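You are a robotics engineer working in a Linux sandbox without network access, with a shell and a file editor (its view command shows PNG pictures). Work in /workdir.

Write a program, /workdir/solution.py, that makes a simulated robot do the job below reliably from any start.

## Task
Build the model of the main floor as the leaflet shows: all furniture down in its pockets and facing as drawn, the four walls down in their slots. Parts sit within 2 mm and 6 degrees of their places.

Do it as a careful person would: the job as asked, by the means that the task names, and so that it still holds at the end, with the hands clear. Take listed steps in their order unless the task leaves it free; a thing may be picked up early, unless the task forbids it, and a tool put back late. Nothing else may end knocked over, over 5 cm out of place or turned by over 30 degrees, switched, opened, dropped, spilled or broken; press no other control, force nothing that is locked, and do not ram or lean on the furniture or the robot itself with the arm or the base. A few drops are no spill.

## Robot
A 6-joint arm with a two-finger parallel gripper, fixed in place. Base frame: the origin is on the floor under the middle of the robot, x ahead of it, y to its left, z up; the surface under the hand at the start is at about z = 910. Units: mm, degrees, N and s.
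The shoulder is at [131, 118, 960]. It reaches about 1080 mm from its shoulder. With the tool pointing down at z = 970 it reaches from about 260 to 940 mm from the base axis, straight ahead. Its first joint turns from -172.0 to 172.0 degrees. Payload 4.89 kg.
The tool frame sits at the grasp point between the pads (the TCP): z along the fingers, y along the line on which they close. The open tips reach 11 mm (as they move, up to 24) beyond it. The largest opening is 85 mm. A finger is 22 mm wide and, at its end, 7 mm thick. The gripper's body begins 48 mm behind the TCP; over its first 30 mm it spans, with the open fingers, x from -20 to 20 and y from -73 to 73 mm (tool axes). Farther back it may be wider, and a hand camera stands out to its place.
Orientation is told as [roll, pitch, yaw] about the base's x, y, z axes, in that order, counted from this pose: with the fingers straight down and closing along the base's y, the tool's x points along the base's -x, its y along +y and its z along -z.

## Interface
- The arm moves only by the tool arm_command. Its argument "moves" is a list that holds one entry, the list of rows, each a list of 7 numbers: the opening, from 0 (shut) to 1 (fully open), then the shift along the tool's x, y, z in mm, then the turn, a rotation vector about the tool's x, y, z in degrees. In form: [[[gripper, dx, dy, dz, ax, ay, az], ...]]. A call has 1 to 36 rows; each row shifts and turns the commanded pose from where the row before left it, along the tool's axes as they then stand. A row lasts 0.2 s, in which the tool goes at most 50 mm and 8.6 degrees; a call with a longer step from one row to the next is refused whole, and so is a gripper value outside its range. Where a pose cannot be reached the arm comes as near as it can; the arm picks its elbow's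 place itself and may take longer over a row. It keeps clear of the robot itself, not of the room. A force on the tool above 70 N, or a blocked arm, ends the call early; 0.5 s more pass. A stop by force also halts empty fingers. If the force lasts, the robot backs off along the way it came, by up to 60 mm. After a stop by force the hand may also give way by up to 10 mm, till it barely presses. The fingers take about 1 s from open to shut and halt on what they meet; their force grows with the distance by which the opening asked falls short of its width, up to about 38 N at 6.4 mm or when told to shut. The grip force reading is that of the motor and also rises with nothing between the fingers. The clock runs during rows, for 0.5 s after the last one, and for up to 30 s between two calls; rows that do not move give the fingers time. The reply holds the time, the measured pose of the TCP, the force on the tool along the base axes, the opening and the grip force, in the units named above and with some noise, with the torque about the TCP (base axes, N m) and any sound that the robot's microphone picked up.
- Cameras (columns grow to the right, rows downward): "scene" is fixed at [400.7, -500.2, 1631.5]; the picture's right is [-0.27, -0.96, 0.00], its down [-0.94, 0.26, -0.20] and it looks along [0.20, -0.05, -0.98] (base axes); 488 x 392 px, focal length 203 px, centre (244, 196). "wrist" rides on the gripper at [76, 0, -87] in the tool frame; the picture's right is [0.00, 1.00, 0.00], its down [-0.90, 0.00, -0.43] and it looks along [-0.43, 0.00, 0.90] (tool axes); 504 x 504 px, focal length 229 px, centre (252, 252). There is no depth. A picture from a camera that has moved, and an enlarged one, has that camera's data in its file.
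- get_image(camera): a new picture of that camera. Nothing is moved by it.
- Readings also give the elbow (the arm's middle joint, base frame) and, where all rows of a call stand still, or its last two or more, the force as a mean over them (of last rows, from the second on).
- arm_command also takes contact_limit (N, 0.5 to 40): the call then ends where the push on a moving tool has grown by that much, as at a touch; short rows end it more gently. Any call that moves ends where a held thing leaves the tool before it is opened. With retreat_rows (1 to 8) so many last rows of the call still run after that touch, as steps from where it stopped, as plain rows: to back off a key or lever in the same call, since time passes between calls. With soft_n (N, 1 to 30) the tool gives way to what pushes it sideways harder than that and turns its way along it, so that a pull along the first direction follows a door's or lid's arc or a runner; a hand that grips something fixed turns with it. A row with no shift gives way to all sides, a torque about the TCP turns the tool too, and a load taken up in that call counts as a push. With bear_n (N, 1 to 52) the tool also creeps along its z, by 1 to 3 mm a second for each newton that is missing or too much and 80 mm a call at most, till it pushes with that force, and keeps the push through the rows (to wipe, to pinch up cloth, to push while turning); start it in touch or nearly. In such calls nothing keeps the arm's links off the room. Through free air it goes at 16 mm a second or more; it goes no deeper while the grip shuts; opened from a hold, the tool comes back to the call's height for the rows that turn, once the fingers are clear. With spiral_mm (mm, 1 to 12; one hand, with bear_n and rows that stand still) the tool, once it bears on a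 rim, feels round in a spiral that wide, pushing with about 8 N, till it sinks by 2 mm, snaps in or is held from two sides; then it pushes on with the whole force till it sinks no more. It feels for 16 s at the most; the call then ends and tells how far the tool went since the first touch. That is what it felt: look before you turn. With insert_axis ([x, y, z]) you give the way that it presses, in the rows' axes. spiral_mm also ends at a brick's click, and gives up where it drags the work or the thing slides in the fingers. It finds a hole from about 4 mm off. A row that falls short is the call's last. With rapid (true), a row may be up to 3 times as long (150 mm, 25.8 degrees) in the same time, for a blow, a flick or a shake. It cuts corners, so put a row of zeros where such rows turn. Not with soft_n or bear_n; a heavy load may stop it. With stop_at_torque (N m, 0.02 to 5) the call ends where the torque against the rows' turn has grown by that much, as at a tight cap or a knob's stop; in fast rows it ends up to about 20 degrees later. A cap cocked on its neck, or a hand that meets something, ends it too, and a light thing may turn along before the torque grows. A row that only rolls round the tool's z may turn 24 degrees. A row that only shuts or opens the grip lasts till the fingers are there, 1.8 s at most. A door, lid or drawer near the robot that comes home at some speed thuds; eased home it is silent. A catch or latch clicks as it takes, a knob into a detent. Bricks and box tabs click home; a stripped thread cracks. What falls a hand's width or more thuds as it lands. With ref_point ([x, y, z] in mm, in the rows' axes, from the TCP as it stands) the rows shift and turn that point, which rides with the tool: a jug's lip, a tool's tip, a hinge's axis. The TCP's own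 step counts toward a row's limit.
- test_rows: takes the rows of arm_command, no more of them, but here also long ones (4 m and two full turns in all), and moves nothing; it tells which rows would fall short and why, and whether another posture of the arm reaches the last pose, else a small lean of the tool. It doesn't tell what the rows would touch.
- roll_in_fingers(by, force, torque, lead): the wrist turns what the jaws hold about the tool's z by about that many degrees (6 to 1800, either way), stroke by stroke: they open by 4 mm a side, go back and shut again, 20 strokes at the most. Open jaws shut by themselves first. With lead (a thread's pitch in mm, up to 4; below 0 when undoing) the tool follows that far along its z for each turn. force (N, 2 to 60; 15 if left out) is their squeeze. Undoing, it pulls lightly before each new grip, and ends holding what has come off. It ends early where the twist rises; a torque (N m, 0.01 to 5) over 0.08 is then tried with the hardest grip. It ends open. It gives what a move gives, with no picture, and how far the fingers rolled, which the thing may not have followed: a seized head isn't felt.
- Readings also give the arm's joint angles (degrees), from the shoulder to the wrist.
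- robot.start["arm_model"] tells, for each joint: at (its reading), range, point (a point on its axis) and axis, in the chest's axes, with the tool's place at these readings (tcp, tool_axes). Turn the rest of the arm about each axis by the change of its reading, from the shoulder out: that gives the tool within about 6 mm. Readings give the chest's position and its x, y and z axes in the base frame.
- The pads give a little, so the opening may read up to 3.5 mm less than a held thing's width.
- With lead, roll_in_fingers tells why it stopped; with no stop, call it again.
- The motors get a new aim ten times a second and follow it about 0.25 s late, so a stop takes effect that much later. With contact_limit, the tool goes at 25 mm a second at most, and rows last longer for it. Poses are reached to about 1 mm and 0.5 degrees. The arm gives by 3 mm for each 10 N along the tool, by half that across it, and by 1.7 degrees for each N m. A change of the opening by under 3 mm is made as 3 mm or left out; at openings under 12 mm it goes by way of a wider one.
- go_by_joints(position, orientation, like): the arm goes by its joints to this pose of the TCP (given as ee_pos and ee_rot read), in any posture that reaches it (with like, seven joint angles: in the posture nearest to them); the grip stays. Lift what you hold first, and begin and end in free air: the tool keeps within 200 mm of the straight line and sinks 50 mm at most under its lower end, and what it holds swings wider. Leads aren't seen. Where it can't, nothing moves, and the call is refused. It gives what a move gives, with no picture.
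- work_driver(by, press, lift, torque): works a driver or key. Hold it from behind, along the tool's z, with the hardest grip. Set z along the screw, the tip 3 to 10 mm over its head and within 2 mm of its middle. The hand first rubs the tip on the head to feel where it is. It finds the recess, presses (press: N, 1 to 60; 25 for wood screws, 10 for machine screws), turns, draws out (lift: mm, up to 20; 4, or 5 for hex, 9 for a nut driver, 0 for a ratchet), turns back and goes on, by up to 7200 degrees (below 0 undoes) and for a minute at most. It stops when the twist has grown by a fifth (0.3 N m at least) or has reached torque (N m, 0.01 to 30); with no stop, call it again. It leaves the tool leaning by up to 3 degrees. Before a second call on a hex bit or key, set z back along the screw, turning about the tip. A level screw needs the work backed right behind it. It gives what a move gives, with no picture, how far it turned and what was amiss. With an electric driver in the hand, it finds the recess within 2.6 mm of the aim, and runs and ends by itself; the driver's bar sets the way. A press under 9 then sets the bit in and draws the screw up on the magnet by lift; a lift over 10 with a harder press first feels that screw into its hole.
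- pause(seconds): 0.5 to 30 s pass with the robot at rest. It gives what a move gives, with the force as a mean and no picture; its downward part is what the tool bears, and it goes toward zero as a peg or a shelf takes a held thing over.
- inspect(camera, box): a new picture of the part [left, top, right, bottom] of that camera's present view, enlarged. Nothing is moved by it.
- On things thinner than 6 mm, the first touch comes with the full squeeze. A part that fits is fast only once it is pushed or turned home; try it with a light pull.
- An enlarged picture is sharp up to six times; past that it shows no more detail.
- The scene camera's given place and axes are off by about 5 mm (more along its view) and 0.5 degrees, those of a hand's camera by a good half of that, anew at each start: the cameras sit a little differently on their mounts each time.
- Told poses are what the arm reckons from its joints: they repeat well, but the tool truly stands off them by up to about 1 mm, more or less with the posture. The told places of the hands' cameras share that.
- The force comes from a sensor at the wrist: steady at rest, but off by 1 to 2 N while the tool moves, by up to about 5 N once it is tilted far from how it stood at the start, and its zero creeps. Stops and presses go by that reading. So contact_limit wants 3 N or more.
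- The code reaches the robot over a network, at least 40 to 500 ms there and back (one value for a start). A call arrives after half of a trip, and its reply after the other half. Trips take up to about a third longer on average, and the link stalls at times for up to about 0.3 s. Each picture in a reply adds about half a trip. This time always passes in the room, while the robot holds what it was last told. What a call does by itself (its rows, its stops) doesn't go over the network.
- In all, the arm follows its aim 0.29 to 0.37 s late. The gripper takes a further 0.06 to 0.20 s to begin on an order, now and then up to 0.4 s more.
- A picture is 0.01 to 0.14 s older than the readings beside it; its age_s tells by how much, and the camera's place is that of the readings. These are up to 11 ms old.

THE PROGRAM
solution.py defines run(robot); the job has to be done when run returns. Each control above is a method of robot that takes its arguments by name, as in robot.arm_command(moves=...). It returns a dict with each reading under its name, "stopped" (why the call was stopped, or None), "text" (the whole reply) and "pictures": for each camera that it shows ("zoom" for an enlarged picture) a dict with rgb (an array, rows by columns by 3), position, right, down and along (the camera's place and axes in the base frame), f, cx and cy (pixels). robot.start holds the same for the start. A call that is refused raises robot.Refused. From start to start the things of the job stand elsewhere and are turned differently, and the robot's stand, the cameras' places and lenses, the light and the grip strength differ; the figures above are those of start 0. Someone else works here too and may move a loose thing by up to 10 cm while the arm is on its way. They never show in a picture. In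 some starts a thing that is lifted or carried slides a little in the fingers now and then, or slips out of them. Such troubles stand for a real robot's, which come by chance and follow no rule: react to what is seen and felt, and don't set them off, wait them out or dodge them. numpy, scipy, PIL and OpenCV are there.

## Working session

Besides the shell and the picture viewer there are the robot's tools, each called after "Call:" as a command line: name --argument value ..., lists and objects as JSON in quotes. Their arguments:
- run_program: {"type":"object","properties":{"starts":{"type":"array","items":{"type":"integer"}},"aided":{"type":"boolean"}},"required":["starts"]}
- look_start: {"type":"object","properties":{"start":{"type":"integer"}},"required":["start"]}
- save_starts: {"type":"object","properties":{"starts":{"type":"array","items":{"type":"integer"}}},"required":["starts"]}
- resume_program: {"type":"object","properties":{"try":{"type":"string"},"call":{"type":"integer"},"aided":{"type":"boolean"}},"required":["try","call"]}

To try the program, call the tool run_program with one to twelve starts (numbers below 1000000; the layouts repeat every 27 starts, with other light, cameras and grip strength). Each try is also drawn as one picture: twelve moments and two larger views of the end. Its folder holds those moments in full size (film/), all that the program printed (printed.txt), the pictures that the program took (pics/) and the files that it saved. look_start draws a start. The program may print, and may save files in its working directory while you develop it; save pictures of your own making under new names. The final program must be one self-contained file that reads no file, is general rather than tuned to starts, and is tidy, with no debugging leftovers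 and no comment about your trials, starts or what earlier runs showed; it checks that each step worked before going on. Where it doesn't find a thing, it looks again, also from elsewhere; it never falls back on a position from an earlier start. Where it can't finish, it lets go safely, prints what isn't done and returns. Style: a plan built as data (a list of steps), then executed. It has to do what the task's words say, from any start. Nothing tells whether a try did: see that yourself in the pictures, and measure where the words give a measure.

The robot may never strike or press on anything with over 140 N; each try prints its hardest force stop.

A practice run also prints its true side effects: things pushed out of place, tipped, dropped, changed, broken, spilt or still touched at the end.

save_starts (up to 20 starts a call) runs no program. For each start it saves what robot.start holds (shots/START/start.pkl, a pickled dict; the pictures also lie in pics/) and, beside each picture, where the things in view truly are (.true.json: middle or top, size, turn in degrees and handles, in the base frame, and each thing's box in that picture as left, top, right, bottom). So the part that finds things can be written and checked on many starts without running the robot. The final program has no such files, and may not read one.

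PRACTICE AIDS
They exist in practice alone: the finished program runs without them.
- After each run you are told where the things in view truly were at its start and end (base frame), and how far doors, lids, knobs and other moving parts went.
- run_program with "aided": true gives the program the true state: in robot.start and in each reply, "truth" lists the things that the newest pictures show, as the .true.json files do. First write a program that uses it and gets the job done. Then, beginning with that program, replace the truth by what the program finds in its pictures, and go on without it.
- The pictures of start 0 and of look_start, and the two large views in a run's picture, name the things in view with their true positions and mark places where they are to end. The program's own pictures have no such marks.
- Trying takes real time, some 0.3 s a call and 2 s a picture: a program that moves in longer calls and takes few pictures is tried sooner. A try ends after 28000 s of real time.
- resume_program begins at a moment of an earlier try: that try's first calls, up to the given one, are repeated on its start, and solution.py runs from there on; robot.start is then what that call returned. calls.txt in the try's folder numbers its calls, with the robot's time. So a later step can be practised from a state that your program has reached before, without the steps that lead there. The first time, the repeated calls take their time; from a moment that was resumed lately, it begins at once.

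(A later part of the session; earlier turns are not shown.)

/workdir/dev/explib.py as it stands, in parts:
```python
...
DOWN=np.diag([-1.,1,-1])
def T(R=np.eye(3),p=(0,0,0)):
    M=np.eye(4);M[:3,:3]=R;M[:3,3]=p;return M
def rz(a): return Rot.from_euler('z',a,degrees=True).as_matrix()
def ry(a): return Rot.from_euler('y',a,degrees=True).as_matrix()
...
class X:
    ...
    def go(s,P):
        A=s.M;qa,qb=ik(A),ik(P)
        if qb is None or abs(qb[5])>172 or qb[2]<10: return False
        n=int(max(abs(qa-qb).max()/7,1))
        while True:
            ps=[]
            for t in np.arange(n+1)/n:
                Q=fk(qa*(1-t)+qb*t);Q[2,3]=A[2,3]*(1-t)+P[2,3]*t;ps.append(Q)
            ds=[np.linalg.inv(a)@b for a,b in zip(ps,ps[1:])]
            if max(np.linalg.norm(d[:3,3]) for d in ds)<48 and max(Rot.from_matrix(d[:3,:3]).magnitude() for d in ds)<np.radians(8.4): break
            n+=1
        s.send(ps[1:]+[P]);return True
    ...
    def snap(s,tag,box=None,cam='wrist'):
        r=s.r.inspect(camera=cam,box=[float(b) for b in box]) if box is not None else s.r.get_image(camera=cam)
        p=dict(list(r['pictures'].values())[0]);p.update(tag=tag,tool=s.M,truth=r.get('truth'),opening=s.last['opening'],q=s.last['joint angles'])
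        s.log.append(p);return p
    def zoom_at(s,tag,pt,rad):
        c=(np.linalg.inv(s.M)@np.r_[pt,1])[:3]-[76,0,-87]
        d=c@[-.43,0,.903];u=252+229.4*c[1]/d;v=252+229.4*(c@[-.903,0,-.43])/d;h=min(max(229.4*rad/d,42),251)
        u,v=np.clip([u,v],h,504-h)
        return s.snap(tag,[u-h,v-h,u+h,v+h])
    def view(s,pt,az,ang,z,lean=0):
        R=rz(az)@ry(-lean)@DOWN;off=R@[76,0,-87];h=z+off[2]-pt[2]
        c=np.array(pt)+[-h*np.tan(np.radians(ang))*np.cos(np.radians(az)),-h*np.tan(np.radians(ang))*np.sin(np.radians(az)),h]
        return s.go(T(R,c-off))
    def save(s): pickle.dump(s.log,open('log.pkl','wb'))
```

View /workdir/view/m.png

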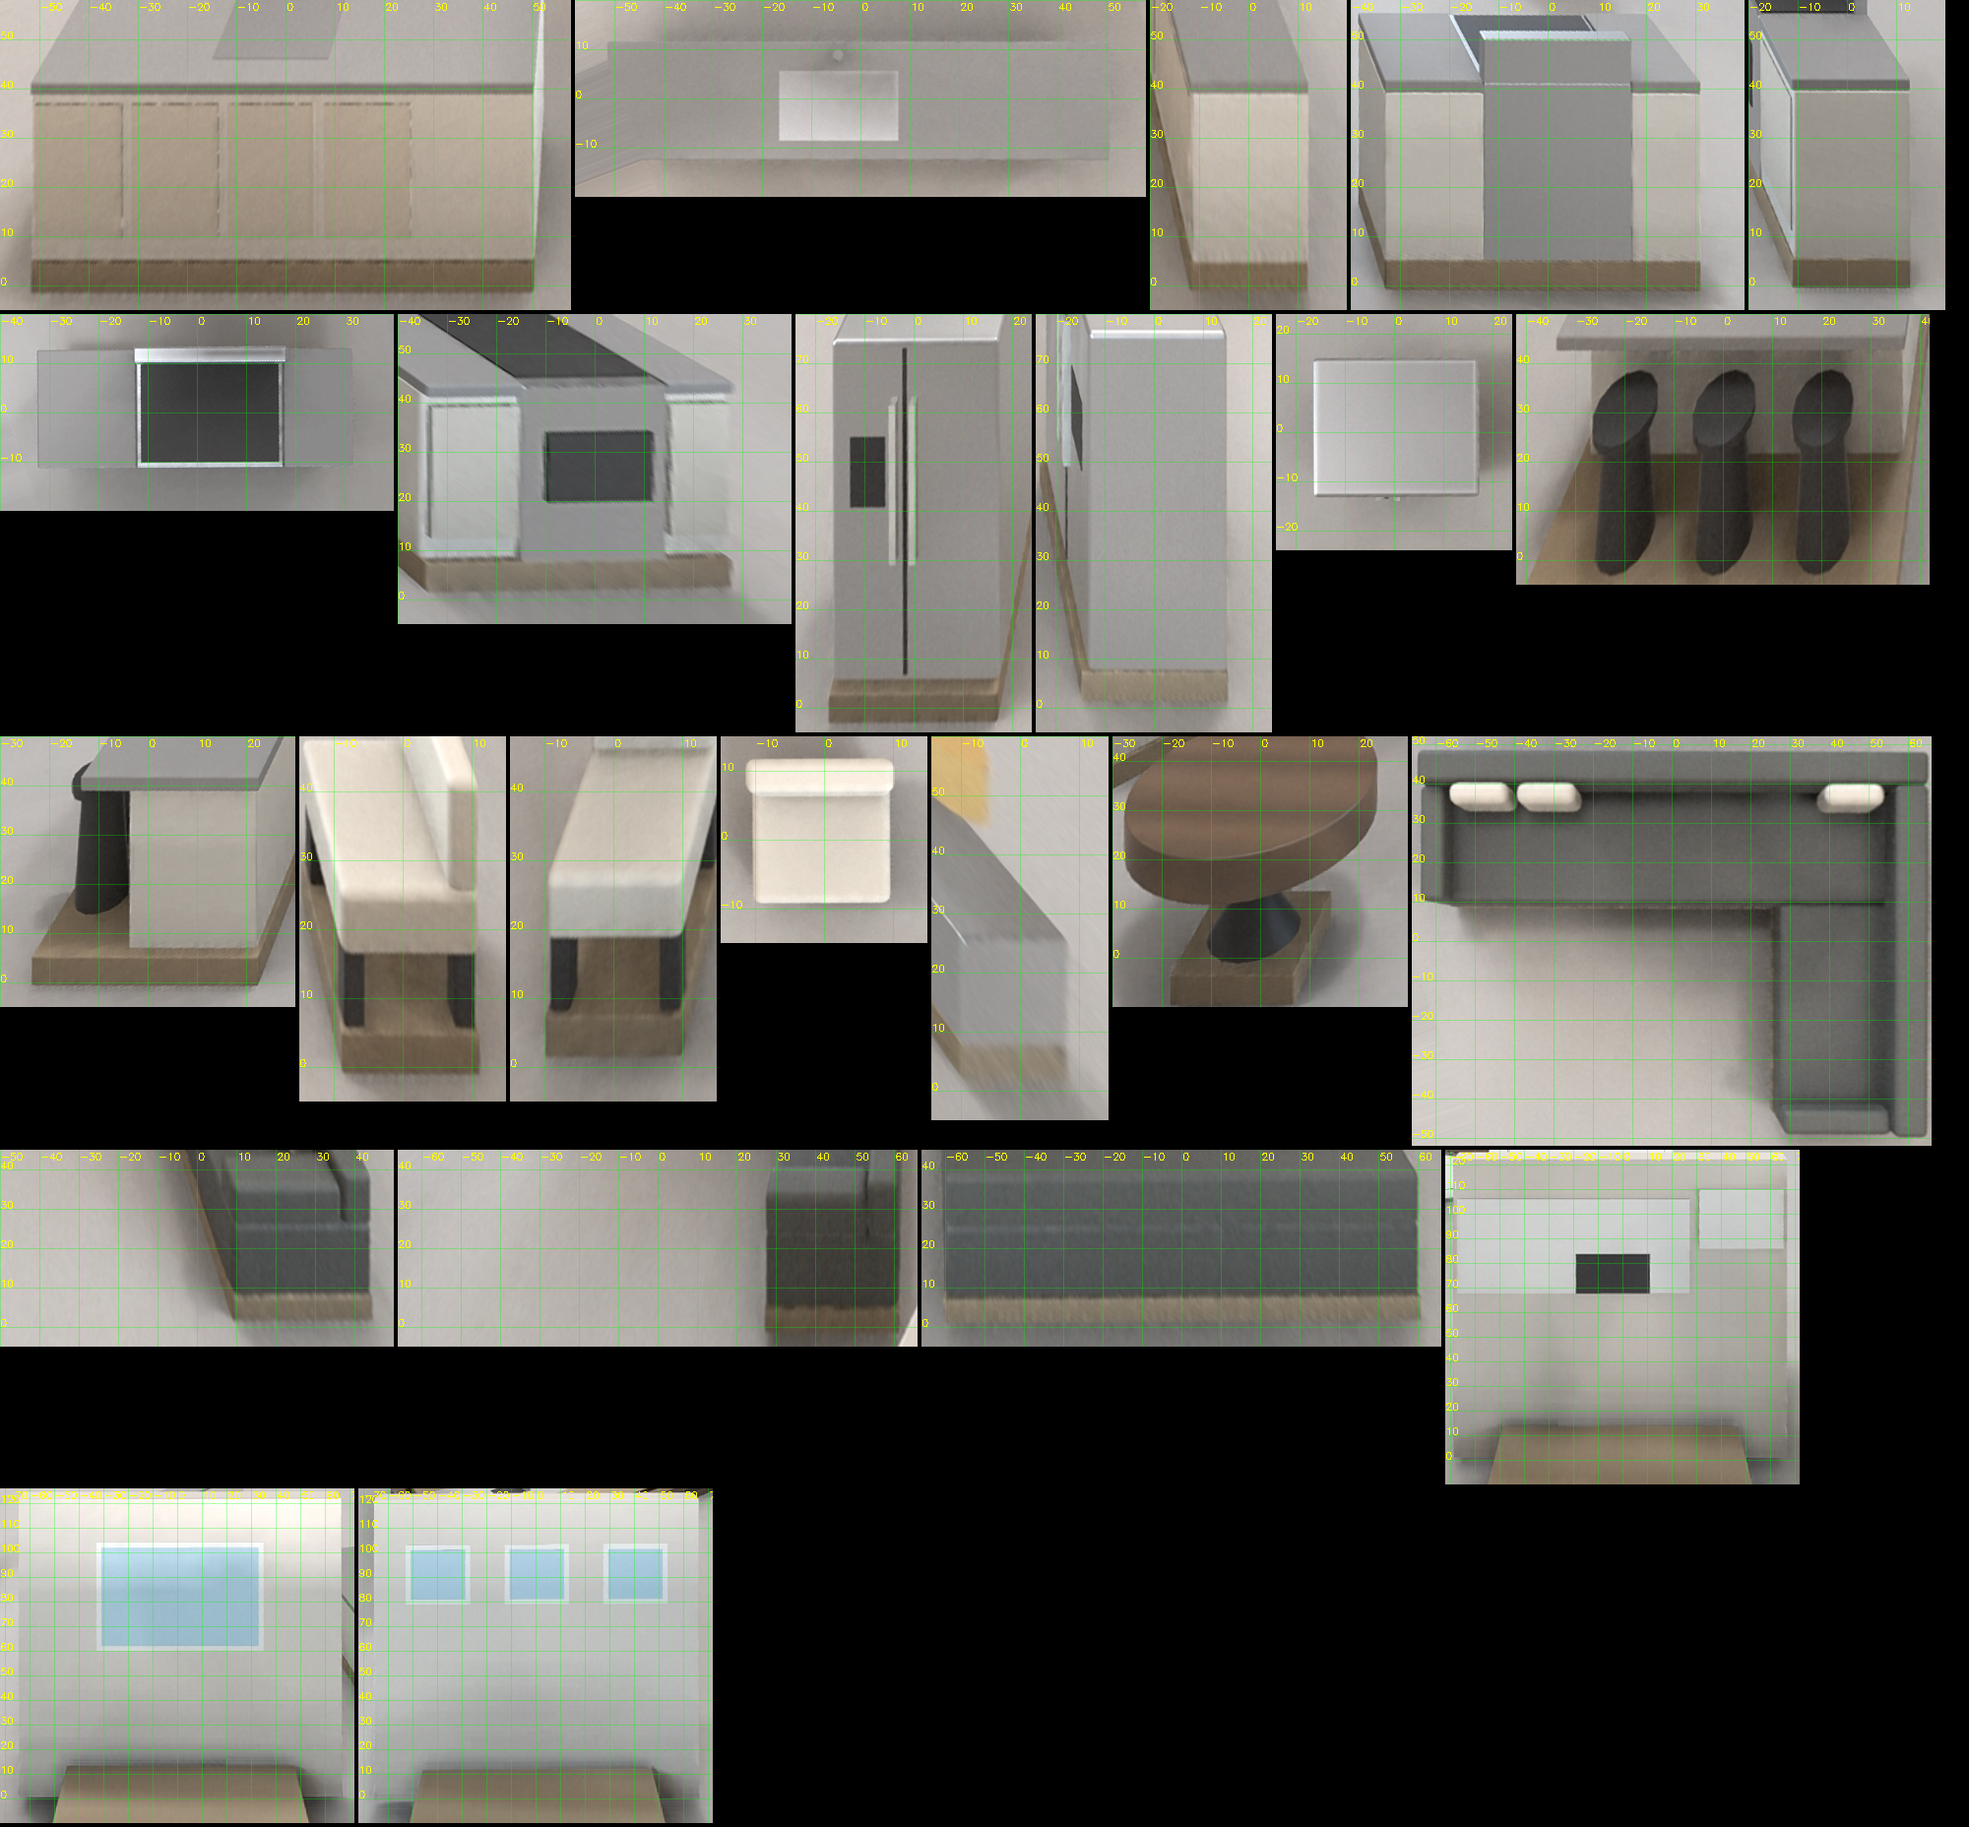

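```bash
cd /workdir; sed -i 's/if qb is None or abs(qb\[5\])>172 or qb\[2\]<10: return False/if qb is None or abs(qb[5])>172 or qb[2]<10 or qb[0]<-56: return False/' dev/explib.py
cat > dev/e3.py <<'E'
def run(robot):
    x=X(robot)
    things=robot.start['truth']
    base=[t for t in things if t['name']=='model base'][0]
    c=np.array(base['centre']);c[2]=930
    x.snap('scene',cam='scene')
    for az,ang,z,lean in [(0,10,1200,0),(90,10,1200,0),(-90,10,1200,0),(150,20,1200,0),(0,45,1100,25),(90,45,1100,25)]:
        if x.view(c,az,ang,z,lean): x.zoom_at('base',c,200)
    done=set()
    for t in things:
        p=np.array(t['centre'])
        if t['name'] in done or not any(k in t['name'] for k in ('coffee','lamp','dining','mirror')): continue
        done.add(t['name'])
        for k,(a,ang) in enumerate([(20,0),(20,55),(110,55),(200,55),(290,55)]):
            az=t['yaw']+a
            if 'wall' in t['name']:
                if a not in (20,110) or (a==20 and ang): continue
                az=t['yaw']+90;ang=min(ang,45)
            if x.view(p,az,ang,1085,35 if ang else 0): x.zoom_at(t['name'],p,np.linalg.norm(t['size'])/2*1.1)
            else: print('no',t['name'],a)
    x.go(T(rz(0)@DOWN,[500,0,1200]))
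    for yaw,p in [(0,[700,330,1200]),(25,[700,100,1250]),(-35,[750,560,1250])]:
        if x.go(T(rz(yaw)@ry(-60)@DOWN,p)): x.snap('leaf',[102,0,402,300])
    x.go(T(rz(0)@ry(-60)@DOWN,[780,300,1150]))
    for b in ([100,60,250,210],[250,60,400,210],[100,180,250,330],[250,180,400,330]): x.snap('leaf',b)
    x.save()
E
cat dev/explib.py dev/e3.py > solution.py
```

```text
(no output)
```

Call:
run_program --starts '[7]' --aided true

```text
start 7: the program ran to its end; ended at 89 s after 41 calls; force stops 0; side effects: none; picture: runs/007_start7/film.png
truly, at the start (base frame, mm): model base middle [689.0, -59.0, 920.0], turned -88.0 degrees; model sink counter middle [753.0, 390.0, 935.0], turned -94.0 degrees; model range middle [620.0, 408.0, 935.0], turned 39.0 degrees; model fridge middle [478.0, -176.0, 947.0], turned -97.0 degrees; model island middle [815.0, 301.0, 931.0], turned -80.0 degrees; model dining table middle [533.0, 351.0, 928.0], turned -11.0 degrees; model chair middle [449.0, -296.0, 931.0], turned 148.0 degrees; model chair middle [976.0, -204.0, 931.0], turned 178.0 degrees; model chair middle [533.0, -16.0, 931.0], turned 8.0 degrees; model chair middle [480.0, 231.0, 931.0], turned 93.0 degrees; model sofa middle [919.0, -499.0, 929.0], turned 157.0 degrees; model coffee table middle [559.0, -315.0, 921.0], turned 39.0 degrees; model lamp table middle [771.0, -454.0, 933.0], turned -171.0 degrees; model mirror wall middle [849.0, -221.0, 977.0], turned -87.0 degrees; model cupboard wall middle [827.0, 5.0, 977.0], turned -92.0 degrees; model wide window wall middle [703.0, 225.0, 977.0], turned 32.0 degrees
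truly, at the end (base frame, mm): model base middle [689.0, -59.0, 920.0], turned -88.0 degrees; model sink counter middle [753.0, 390.0, 935.0], turned -94.0 degrees; model range middle [620.0, 408.0, 935.0], turned 39.0 degrees; model island middle [815.0, 301.0, 931.0], turned -80.0 degrees; model dining table middle [533.0, 351.0, 928.0], turned -11.0 degrees; model chair middle [976.0, -204.0, 931.0], turned 178.0 degrees; model chair middle [533.0, -16.0, 931.0], turned 8.0 degrees; model chair middle [480.0, 231.0, 931.0], turned 93.0 degrees; model sofa middle [919.0, -499.0, 929.0], turned 157.0 degrees; model mirror wall middle [849.0, -221.0, 977.0], turned -87.0 degrees; model cupboard wall middle [827.0, 5.0, 977.0], turned -92.0 degrees; model wide window wall middle [703.0, 225.0, 977.0], turned 32.0 degrees; model three window wall middle [666.0, -391.0, 977.0], turned 9.0 degrees; wall rest middle [703.0, 225.0, 920.0], turned 32.0 degrees; model leaflet middle [1000.0, 290.0, 1043.0], turned -91.0 degrees
no model dining table 200
no model coffee table 20
no model coffee table 110
no model coffee table 290
no model lamp table 20
no model lamp table 200
no model lamp table 290
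no model mirror wall 20
```

```bash
cd /workdir; ls; ls dev src runs; wc -l src/*.py dev/*.py; cat src/10_geometry.py src/20_shape.py src/30_models.py src/40_match.py
```

```text
dev
pics
runs
shots
solution.py
src
start0
view
dev:
basem.py
bundle.py
cal20.pkl
cal3.pkl
calb20.pkl
calb3.pkl
dims.py
e1.py
e2.py
e3.py
explib.py
fitbase.py
lay.py
lib.py
m.py
mont.py
ortho.py
parts.py
show.py
tab.py
tedge.py

runs:
002_start1
004_start6
005_start20
006_start3
007_start7

src:
10_geometry.py
20_shape.py
30_models.py
40_match.py
   85 src/10_geometry.py
  103 src/20_shape.py
   10 src/30_models.py
  197 src/40_match.py
    7 dev/basem.py
   41 dev/bundle.py
   52 dev/dims.py
   29 dev/e1.py
   35 dev/e2.py
   26 dev/e3.py
   74 dev/explib.py
   74 dev/fitbase.py
   23 dev/lay.py
   20 dev/lib.py
    8 dev/m.py
   11 dev/mont.py
   27 dev/ortho.py
   26 dev/parts.py
   12 dev/show.py
   12 dev/tab.py
   15 dev/tedge.py
  887 total
"""Builds the model of the main floor as its leaflet shows.

The hand's camera finds every part by matching a model of it to the pictures.
Each part is then picked up, lined up over its pocket by eye, set down by feel
and checked. Lengths are in mm, angles in degrees, poses are 4 x 4 matrices in
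the robot's base frame unless a name says otherwise.
"""
import itertools
from dataclasses import dataclass, field

import cv2
import numpy as np
from numpy.linalg import inv, norm
from scipy import ndimage
from scipy.optimize import least_squares
from scipy.spatial.transform import Rotation

# ---------------------------------------------------------------- geometry

X, Y, Z = np.eye(3)


def pose(rotation=np.eye(3), position=(0, 0, 0)):
    m = np.eye(4)
    m[:3, :3], m[:3, 3] = rotation, position
    return m


def shift(x=0.0, y=0.0, z=0.0):
    return pose(position=(x, y, z))


def turn(axis, degrees=1.0):
    return pose(cv2.Rodrigues(np.radians(degrees) * np.asarray(axis, float))[0])


def flat_pose(x, y, z, yaw):
    return shift(x, y, z) @ turn(Z, yaw)


def to_pose(vector):
    """The pose with this shift and rotation vector (six numbers)."""
    return shift(*vector[:3]) @ turn(vector[3:])


def to_vector(m):
    return np.r_[m[:3, 3], Rotation.from_matrix(m[:3, :3]).as_rotvec(degrees=True)]


def apply(m, points):
    return np.asarray(points) @ m[:3, :3].T + m[:3, 3]


def unit(v):
    return v / (norm(v, axis=-1, keepdims=True) + 1e-12)


def bearing(v):
    return np.degrees(np.arctan2(v[1], v[0]))


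def heading(degrees):
    return np.array([np.cos(np.radians(degrees)), np.sin(np.radians(degrees)), 0.0])


def gap(a, b):
    """Distance and angle between two poses."""
    d = to_vector(inv(a) @ b)
    return norm(d[:3]), norm(d[3:])


def blend(a, b, t):
    d = to_vector(inv(a) @ b)
    return a @ to_pose(d * t)


def spaced(lo, hi, step):
    """Middles of equal pieces of lo..hi, none longer than step."""
    n = max(1, int(np.ceil((hi - lo) / step)))
    return lo + (np.arange(n) + 0.5) * (hi - lo) / n


def lattice(*axes):
    return np.stack(np.meshgrid(*axes, indexing="ij"), -1).reshape(-1, len(axes))


# ------------------------------------------------------------------ shapes

BOX, POST, HOLE = range(3)


def box(x0, x1, y0, y1, z0, z1, colour, top=None, bevel=0.0):
    return BOX, (x0, y0, z0), (x1, y1, z1), colour, top or colour, bevel


def post(x, y, radius, z0, z1, colour):
    return POST, (x - radius, y - radius, z0), (x + radius, y + radius, z1), colour, colour, 0.0


def hole(x0, x1, y0, y1, z0, z1, colour, floor):
    return HOLE, (x0, y0, z0), (x1, y1, z1), colour, floor, 0.0


class Shape:
    """A body of boxes and upright posts, less holes, with its foot at z = 0."""

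    def __init__(self, *pieces):
        kind, lo, hi, side, top, bevel = zip(*pieces)
        self.kind, self.bevel = np.array(kind), np.array(bevel)
        self.lo, self.hi = np.array(lo, float), np.array(hi, float)
        self.colours = np.array([side, side, top], float).transpose(1, 0, 2)
        solid = self.kind != HOLE
        self.bounds = np.array([self.lo[solid].min(0), self.hi[solid].max(0)])
        self.centre = self.bounds.mean(0)
        self.radius = norm(self.bounds[1] - self.centre)
        self.corners = lattice(*self.bounds.T)
        self._edges = {}

    def cast(self, origin, rays):
        """Depth of the first hit of each ray (inf for none) and its face: 3 * piece + axis."""
        rays = np.where(abs(rays) < 1e-9, 1e-9, rays).T
        a = (self.lo - origin).T[:, :, None] / rays[:, None]
        b = (self.hi - origin).T[:, :, None] / rays[:, None]
        near, far = np.minimum(a, b), np.maximum(a, b)
        posts = self.kind == POST
        if posts.any():
            middle = (self.lo + self.hi)[posts, :2] / 2 - origin[:2]
            radius = (self.hi - self.lo)[posts, :1] / 2
            square = rays[0] ** 2 + rays[1] ** 2
            closest = middle @ rays[:2] / square
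            half = closest ** 2 - ((middle ** 2).sum(1, keepdims=True) - radius ** 2) / square
            half = np.sign(half) * np.sqrt(abs(half))
            near[:2, posts], far[:2, posts] = closest - half, closest + half
        enter, leave = near.max(0), far.min(0)
        holes = np.flatnonzero(self.kind == HOLE)
        hit = np.where((enter < leave) & (enter > 0), enter, np.inf)
        hit[holes] = np.inf
        each = np.arange(rays.shape[1])
        piece = hit.argmin(0)
        depth, face = hit[piece, each], 3 * piece + near[:, piece, each].argmax(0)
        for _ in range(2 if len(holes) else 0):
            inside = (enter[holes] < depth) & (depth < leave[holes])
            piece, sinks = holes[inside.argmax(0)], inside.any(0)
            depth = np.where(sinks, leave[piece, each], depth)
            face = np.where(sinks, 3 * piece + far[:, piece, each].argmin(0), face)
        return depth, face

    def edges(self, step, eye=None):
        """Points on the edges, their directions and their pieces; with eye, posts' outlines too."""
        if step not in self._edges:
            self._edges[step] = self._fixed_edges(step)
        rows = [self._edges[step]]
        for i in np.flatnonzero(self.kind == POST) if eye is not None else ():
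            middle, radius = (self.lo[i] + self.hi[i]) / 2, (self.hi[i, 0] - self.lo[i, 0]) / 2
            away = max(norm((eye - middle)[:2]), radius)
            for side in (-1, 1):
                angle = bearing(eye - middle) + side * np.degrees(np.arccos(radius / away))
                x, y, _ = middle + radius * heading(angle)
                rows.append([[x, y, z, *Z, i] for z in spaced(self.lo[i, 2], self.hi[i, 2], step)])
        rows = np.vstack(rows)
        return rows[:, :3], rows[:, 3:6], rows[:, 6].astype(int)

    def _fixed_edges(self, step):
        rows = []
        for i, (lo, hi) in enumerate(zip(self.lo, self.hi)):
            if self.kind[i] == POST:
                radius = (hi[0] - lo[0]) / 2
                for angle, z in lattice(spaced(0, 360, np.degrees(step / radius)), (lo[2], hi[2])):
                    x, y, _ = (lo + hi) / 2 + radius * heading(angle)
                    rows.append([x, y, z, *heading(angle + 90), i])
                continue
            for axis in np.flatnonzero(hi - lo > 1.5):
                spans = [(a, b) if b - a > 0.25 else ((a + b) / 2,) for a, b in zip(lo, hi)]
                spans[axis] = spaced(lo[axis] + self.bevel[i], hi[axis] - self.bevel[i], step)
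                rows += [[*p, *np.eye(3)[axis], i] for p in lattice(*spans)]
        return np.array(rows)

    def distance(self, points):
        """Distance of points from the solid pieces; below zero inside."""
        solid = self.kind != HOLE
        middle, half = (self.lo + self.hi)[solid] / 2, (self.hi - self.lo)[solid] / 2
        offset = points[:, None] - middle
        out = abs(offset) - half
        posts = self.kind[solid] == POST
        out[:, posts, 0] = norm(offset[:, posts, :2], axis=2) - half[posts, 0]
        out[:, posts, 1] = -1e3
        return (norm(np.maximum(out, 0), axis=2) + np.minimum(out.max(2), 0)).min(1)


# Colours are ratios to the table top's red, green and blue. Metal mirrors what is around it.
METAL = (np.nan,) * 3
WOOD, WOOD_TOP = (0.60, 0.50, 0.35), (0.85, 0.70, 0.47)
WALNUT, WALNUT_SIDE = (0.68, 0.54, 0.44), (0.50, 0.38, 0.30)
FLOOR, FLOOR_SIDE, RUG = (0.98, 0.87, 0.63), (0.48, 0.42, 0.32), (1.08, 1.06, 1.04)
FELT, SLOT, BLACK = (0.32, 0.33, 0.33), (0.16, 0.14, 0.12), (0.18, 0.19, 0.19)
CREAM, CREAM_TOP, STONE = (1.05, 1.03, 0.96), (1.28, 1.26, 1.18), (0.85, 0.87, 0.89)
CLOTH, CLOTH_TOP = (0.26, 0.29, 0.29), (0.34, 0.37, 0.36)
GLASS, AMBER, WHITE = (0.85, 1.10, 1.30), (1.25, 1.03, 0.58), (1.25, 1.28, 1.28)

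# ------------------------------------------------- matching models to pictures

HALTON = (np.arange(1, 2001)[:, None] * np.sqrt([2, 3, 5, 7, 11, 13])) % 1 * 2 - 1


class View:
    """A picture, the pose of its camera, and the shapes of the hand that stand in it."""

    def __init__(self, picture, camera, hand=()):
        self.camera, self.hand = camera, list(hand)
        self.f, self.middle = picture["f"], np.array([picture["cx"], picture["cy"]])
        self.rgb = picture["rgb"]
        self.size = np.array(self.rgb.shape[1::-1])
        smooth = cv2.GaussianBlur(self.rgb.astype(np.float32), (0, 0), 0.7)
        self.tone = np.log(smooth + 12)
        self.slopes = [cv2.Sobel(smooth, -1, *d, scale=1 / 8) for d in ((1, 0), (0, 1))]
        relative = np.hypot(*self.slopes) / (smooth + 12)
        self.grain = max(2.5 * np.percentile(norm(relative, axis=2), 35), 0.012)

    @property
    def eye(self):
        return self.camera[:3, 3]

    def project(self, points):
        local = (points - self.eye) @ self.camera[:3, :3]
        depth = np.maximum(local[..., 2], 1.0)
        return self.middle + self.f * local[..., :2] / depth[..., None], depth

    def rays(self, pixels):
        return np.c_[(pixels - self.middle) / self.f, np.ones(len(pixels))] @ self.camera[:3, :3].T

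    def holds(self, pixels, margin=2):
        return ((pixels > margin) & (pixels < self.size - margin)).all(-1)

    def read(self, image, pixels):
        """Values of an image at these places, which may lie between its pixels."""
        flat = (pixels - 0.5).astype(np.float32).reshape(-1, pixels.shape[-2], 2)
        values = cv2.remap(image, flat, None, cv2.INTER_LINEAR, borderMode=cv2.BORDER_REPLICATE)
        return values.reshape(pixels.shape[:-1] + image.shape[2:])

    def cast(self, bodies, pixels):
        """For each pixel: depth, number of the body (-1: none), its face and its colour."""
        rays = self.rays(pixels)
        depth, body = np.full(len(rays), np.inf), np.full(len(rays), -1)
        face, colour = np.zeros(len(rays), int), np.ones((len(rays), 3))
        ways = unit(rays)
        for i, (shape, where) in enumerate(bodies):
            centre = apply(where, shape.centre) - self.eye
            near = np.flatnonzero(centre @ centre - (ways @ centre) ** 2 < shape.radius ** 2)
            if len(near):
                rotation = where[:3, :3]
                d, f = shape.cast((self.eye - where[:3, 3]) @ rotation, rays[near] @ rotation)
                first = d < depth[near]
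                at = near[first]
                depth[at], body[at], face[at] = d[first], i, f[first]
                colour[at] = shape.colours.reshape(-1, 3)[f[first]]
        return depth, body, face, colour


class Outline:
    """The points at which a shape's edges should show in a view, and what the picture has there."""

    def __init__(self, view, shape, where, others=(), step=1.5):
        self.view = view
        points, ways, pieces = shape.edges(step, apply(inv(where), view.eye))
        points, ways = apply(where, points), ways @ where[:3, :3].T
        pixels, depth = view.project(points)
        along = view.project(points + 0.1 * ways)[0] - pixels
        keep = view.holds(pixels, 3) & (norm(along, axis=1) * depth / view.f > 0.02)
        points, ways, pieces, pixels, depth, along = (
            a[keep] for a in (points, ways, pieces, pixels, depth, along))
        across = unit(along) @ [[0, 1], [-1, 0]]
        bodies = [(shape, where), *others, *view.hand]
        probes = pixels + np.array([-0.1, 0.1, -2.0, 2.0])[:, None, None] * across
        hit, body, face, colour = (a.reshape(4, len(points), *a.shape[1:])
                                   for a in view.cast(bodies, probes.reshape(-1, 2)))
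        hit = np.minimum(hit, 1e4)
        label = body * 3 + face % 3 + 1000 * np.nan_to_num(colour).sum(2)
        shows = (hit[:2].min(0) > depth - 0.5) & (abs(hit[:2] - depth).min(0) < 2.5)
        jump = abs(hit[0] - hit[1]) > 2.5
        is_edge = jump | (label[0] != label[1])
        free = (body[:2] == 0).any(0) & (body < len(bodies) - len(view.hand)).all(0)
        keep = shows & is_edge & free
        outward = np.where(hit[0] < hit[1], 1.0, -1.0)
        plane = unit(np.cross(ways, points - view.eye))
        plane *= np.sign((plane @ view.camera[:3, :2] * across).sum(1))[:, None]
        rounding = shape.bevel[pieces] * (abs(plane @ where[:3, :3]).sum(1) - 1) * jump
        self.points = (points - plane * (outward * rounding)[:, None])[keep]
        self.pixels, self.depth = view.project(self.points)
        self.across, self.pieces = across[keep], pieces[keep]
        step_in_tone = np.nan_to_num(np.log(colour[1] / colour[0]).mean(1))[keep]
        self.sign = np.sign(step_in_tone) * (abs(step_in_tone) > 0.5)
        lone = (label[0] == label[2]) & (label[1] == label[3])
        sharp = jump | (shape.bevel[pieces] == 0)
        self.weight = (np.where(lone, 1.0, 0.15) * np.where(sharp, 1.0, 0.2))[keep]

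    def jacobian(self, frame):
        """Pixels by which each point moves across its edge for mm and degrees in a frame."""
        view = self.view
        slant = (self.across * (self.pixels - view.middle)).sum(1) / view.f
        push = np.c_[self.across, -slant] @ view.camera[:3, :3].T @ frame[:3, :3]
        push *= (view.f / self.depth)[:, None]
        return np.c_[push, np.radians(np.cross(apply(inv(frame), self.points), push))]

    def profiles(self, offsets):
        """Slope of the picture across the edge at these offsets, and how clear it is (0 to 1)."""
        view, n = self.view, self.across[:, None]
        at = self.pixels[:, None] + offsets[:, None] * n
        gx, gy = (view.read(s, at) for s in view.slopes)
        normal, sideways = gx * n[..., :1] + gy * n[..., 1:], gy * n[..., :1] - gx * n[..., 1:]
        slope = np.sqrt(np.maximum((normal ** 2).sum(2) - 3 * (sideways ** 2).sum(2), 0))
        strongest = ndimage.maximum_filter1d(slope, 1 + 2 * int(2.6 / (offsets[1] - offsets[0])))
        slope *= (normal.sum(2) * self.sign[:, None] >= 0) & view.holds(at, 1)
        contrast = (slope / np.exp(view.read(view.tone, at).mean(2))) ** 2
        no_halo = np.clip(2.5 * slope / (strongest + 1e-6) - 0.4, 0, 1)
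        return slope, no_halo * contrast / (contrast + view.grain ** 2)

    def peaks(self, reach):
        """Offset of the nearest clear edge in the picture, and how clear it is."""
        offsets = np.arange(-reach - 2.5, reach + 2.6, 0.5)
        slope, clear, offsets = (a[..., 4:-4] for a in (*self.profiles(offsets), offsets))
        left, top, right = slope[:, :-2], slope[:, 1:-1], slope[:, 2:]
        worth = ((top >= left) & (top > right)) * clear[:, 1:-1]
        best = (worth * top ** 0.3 / (1 + (offsets[1:-1] / reach) ** 2)).argmax(1)
        left, top, right, worth = (a[np.arange(len(best)), best] for a in (left, top, right, worth))
        fine = 0.25 * (right - left) / np.maximum(2 * top - left - right, 1e-6)
        return offsets[best + 1] + np.clip(fine, -0.25, 0.25), worth


@dataclass
class Match:
    """A pose found in pictures: the share of its edges that show, and its information matrix."""
    pose: np.ndarray
    support: float = 0.0
    count: float = 0.0
    information: np.ndarray = field(default_factory=lambda: np.zeros((6, 6)))


def align(views, shape, where, spread, others=(), frame=None, step=1.5, rounds=4, search=True):
    """Fits a pose to the views. It may stray by about spread (mm, degrees) along a frame's axes."""
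    frame = pose(position=apply(where, shape.centre)) if frame is None else frame
    spread = np.asarray(spread, float)
    change = np.zeros(6)

    def moved():
        return frame @ to_pose(change * spread) @ inv(frame) @ where

    def outlines():
        found = [Outline(v, shape, moved(), others, step) for v in views]
        found = [o for o in found if len(o.points)]
        return found, [o.jacobian(frame) * spread for o in found]

    for width in ((1.5, 0.4) if search else ()):
        found, jacobians = outlines()
        change += best_change(found, jacobians, width) if found else 0
    match = Match(where)
    for i in range(rounds):
        found, jacobians = outlines()
        if not found:
            return match
        offset, clear = np.hstack([o.peaks(3.0 if i < rounds / 2 else 2.0) for o in found])
        weight, jacobian = np.hstack([o.weight for o in found]), np.vstack(jacobians)
        more = np.zeros(6)
        for tolerance in (1.5, 1.0, 0.7, 0.6):
            misfit = offset - jacobian @ more
            trust = weight * clear / (1 + (misfit / tolerance) ** 2) ** 2
            information = jacobian.T @ (jacobian * trust[:, None])
            more = np.linalg.solve(information + np.eye(6), jacobian.T @ (trust * offset) - change)
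        change += more
        support = weight @ (clear * np.exp(-(misfit / 1.3) ** 2)) / weight.sum()
        scale = np.maximum(spread, 1e-9)
        match = Match(moved(), support, weight.sum(), information / np.outer(scale, scale))
        if i and abs(jacobian @ more).max() < 0.3:
            break
    return match


def best_change(outlines, jacobians, width):
    """Among changes of up to width spreads, the one that lays most edges on edges of the picture."""
    tables = []
    for outline, jacobian in zip(outlines, jacobians):
        reach = int(min(1.3 * width * norm(jacobian, axis=1).max(), 60)) + 3
        clear = outline.profiles(np.arange(-reach, reach + 1.0))[1]
        clear -= 0.6 * ndimage.uniform_filter1d(clear, 11, axis=1)
        tables.append((clear * outline.weight[:, None], reach, jacobian.astype(np.float32)))
    best = np.zeros(6)
    for zoom, count in ((1.0, 1200), (0.3, 300), (0.1, 200)):
        tries = np.vstack([best, best + zoom * width * HALTON[:count]]).astype(np.float32)
        total = 0
        for clear, reach, jacobian in tables:
            soft = ndimage.gaussian_filter1d(clear, max(0.7, 0.08 * zoom * reach), axis=1)
            at = np.clip(jacobian @ tries.T + (reach + 0.5), 0, 2 * reach).astype(int)
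            total = total + np.take_along_axis(soft, at, 1).sum(0)
        best = tries[np.argmax(total)].astype(float)
    return best
```

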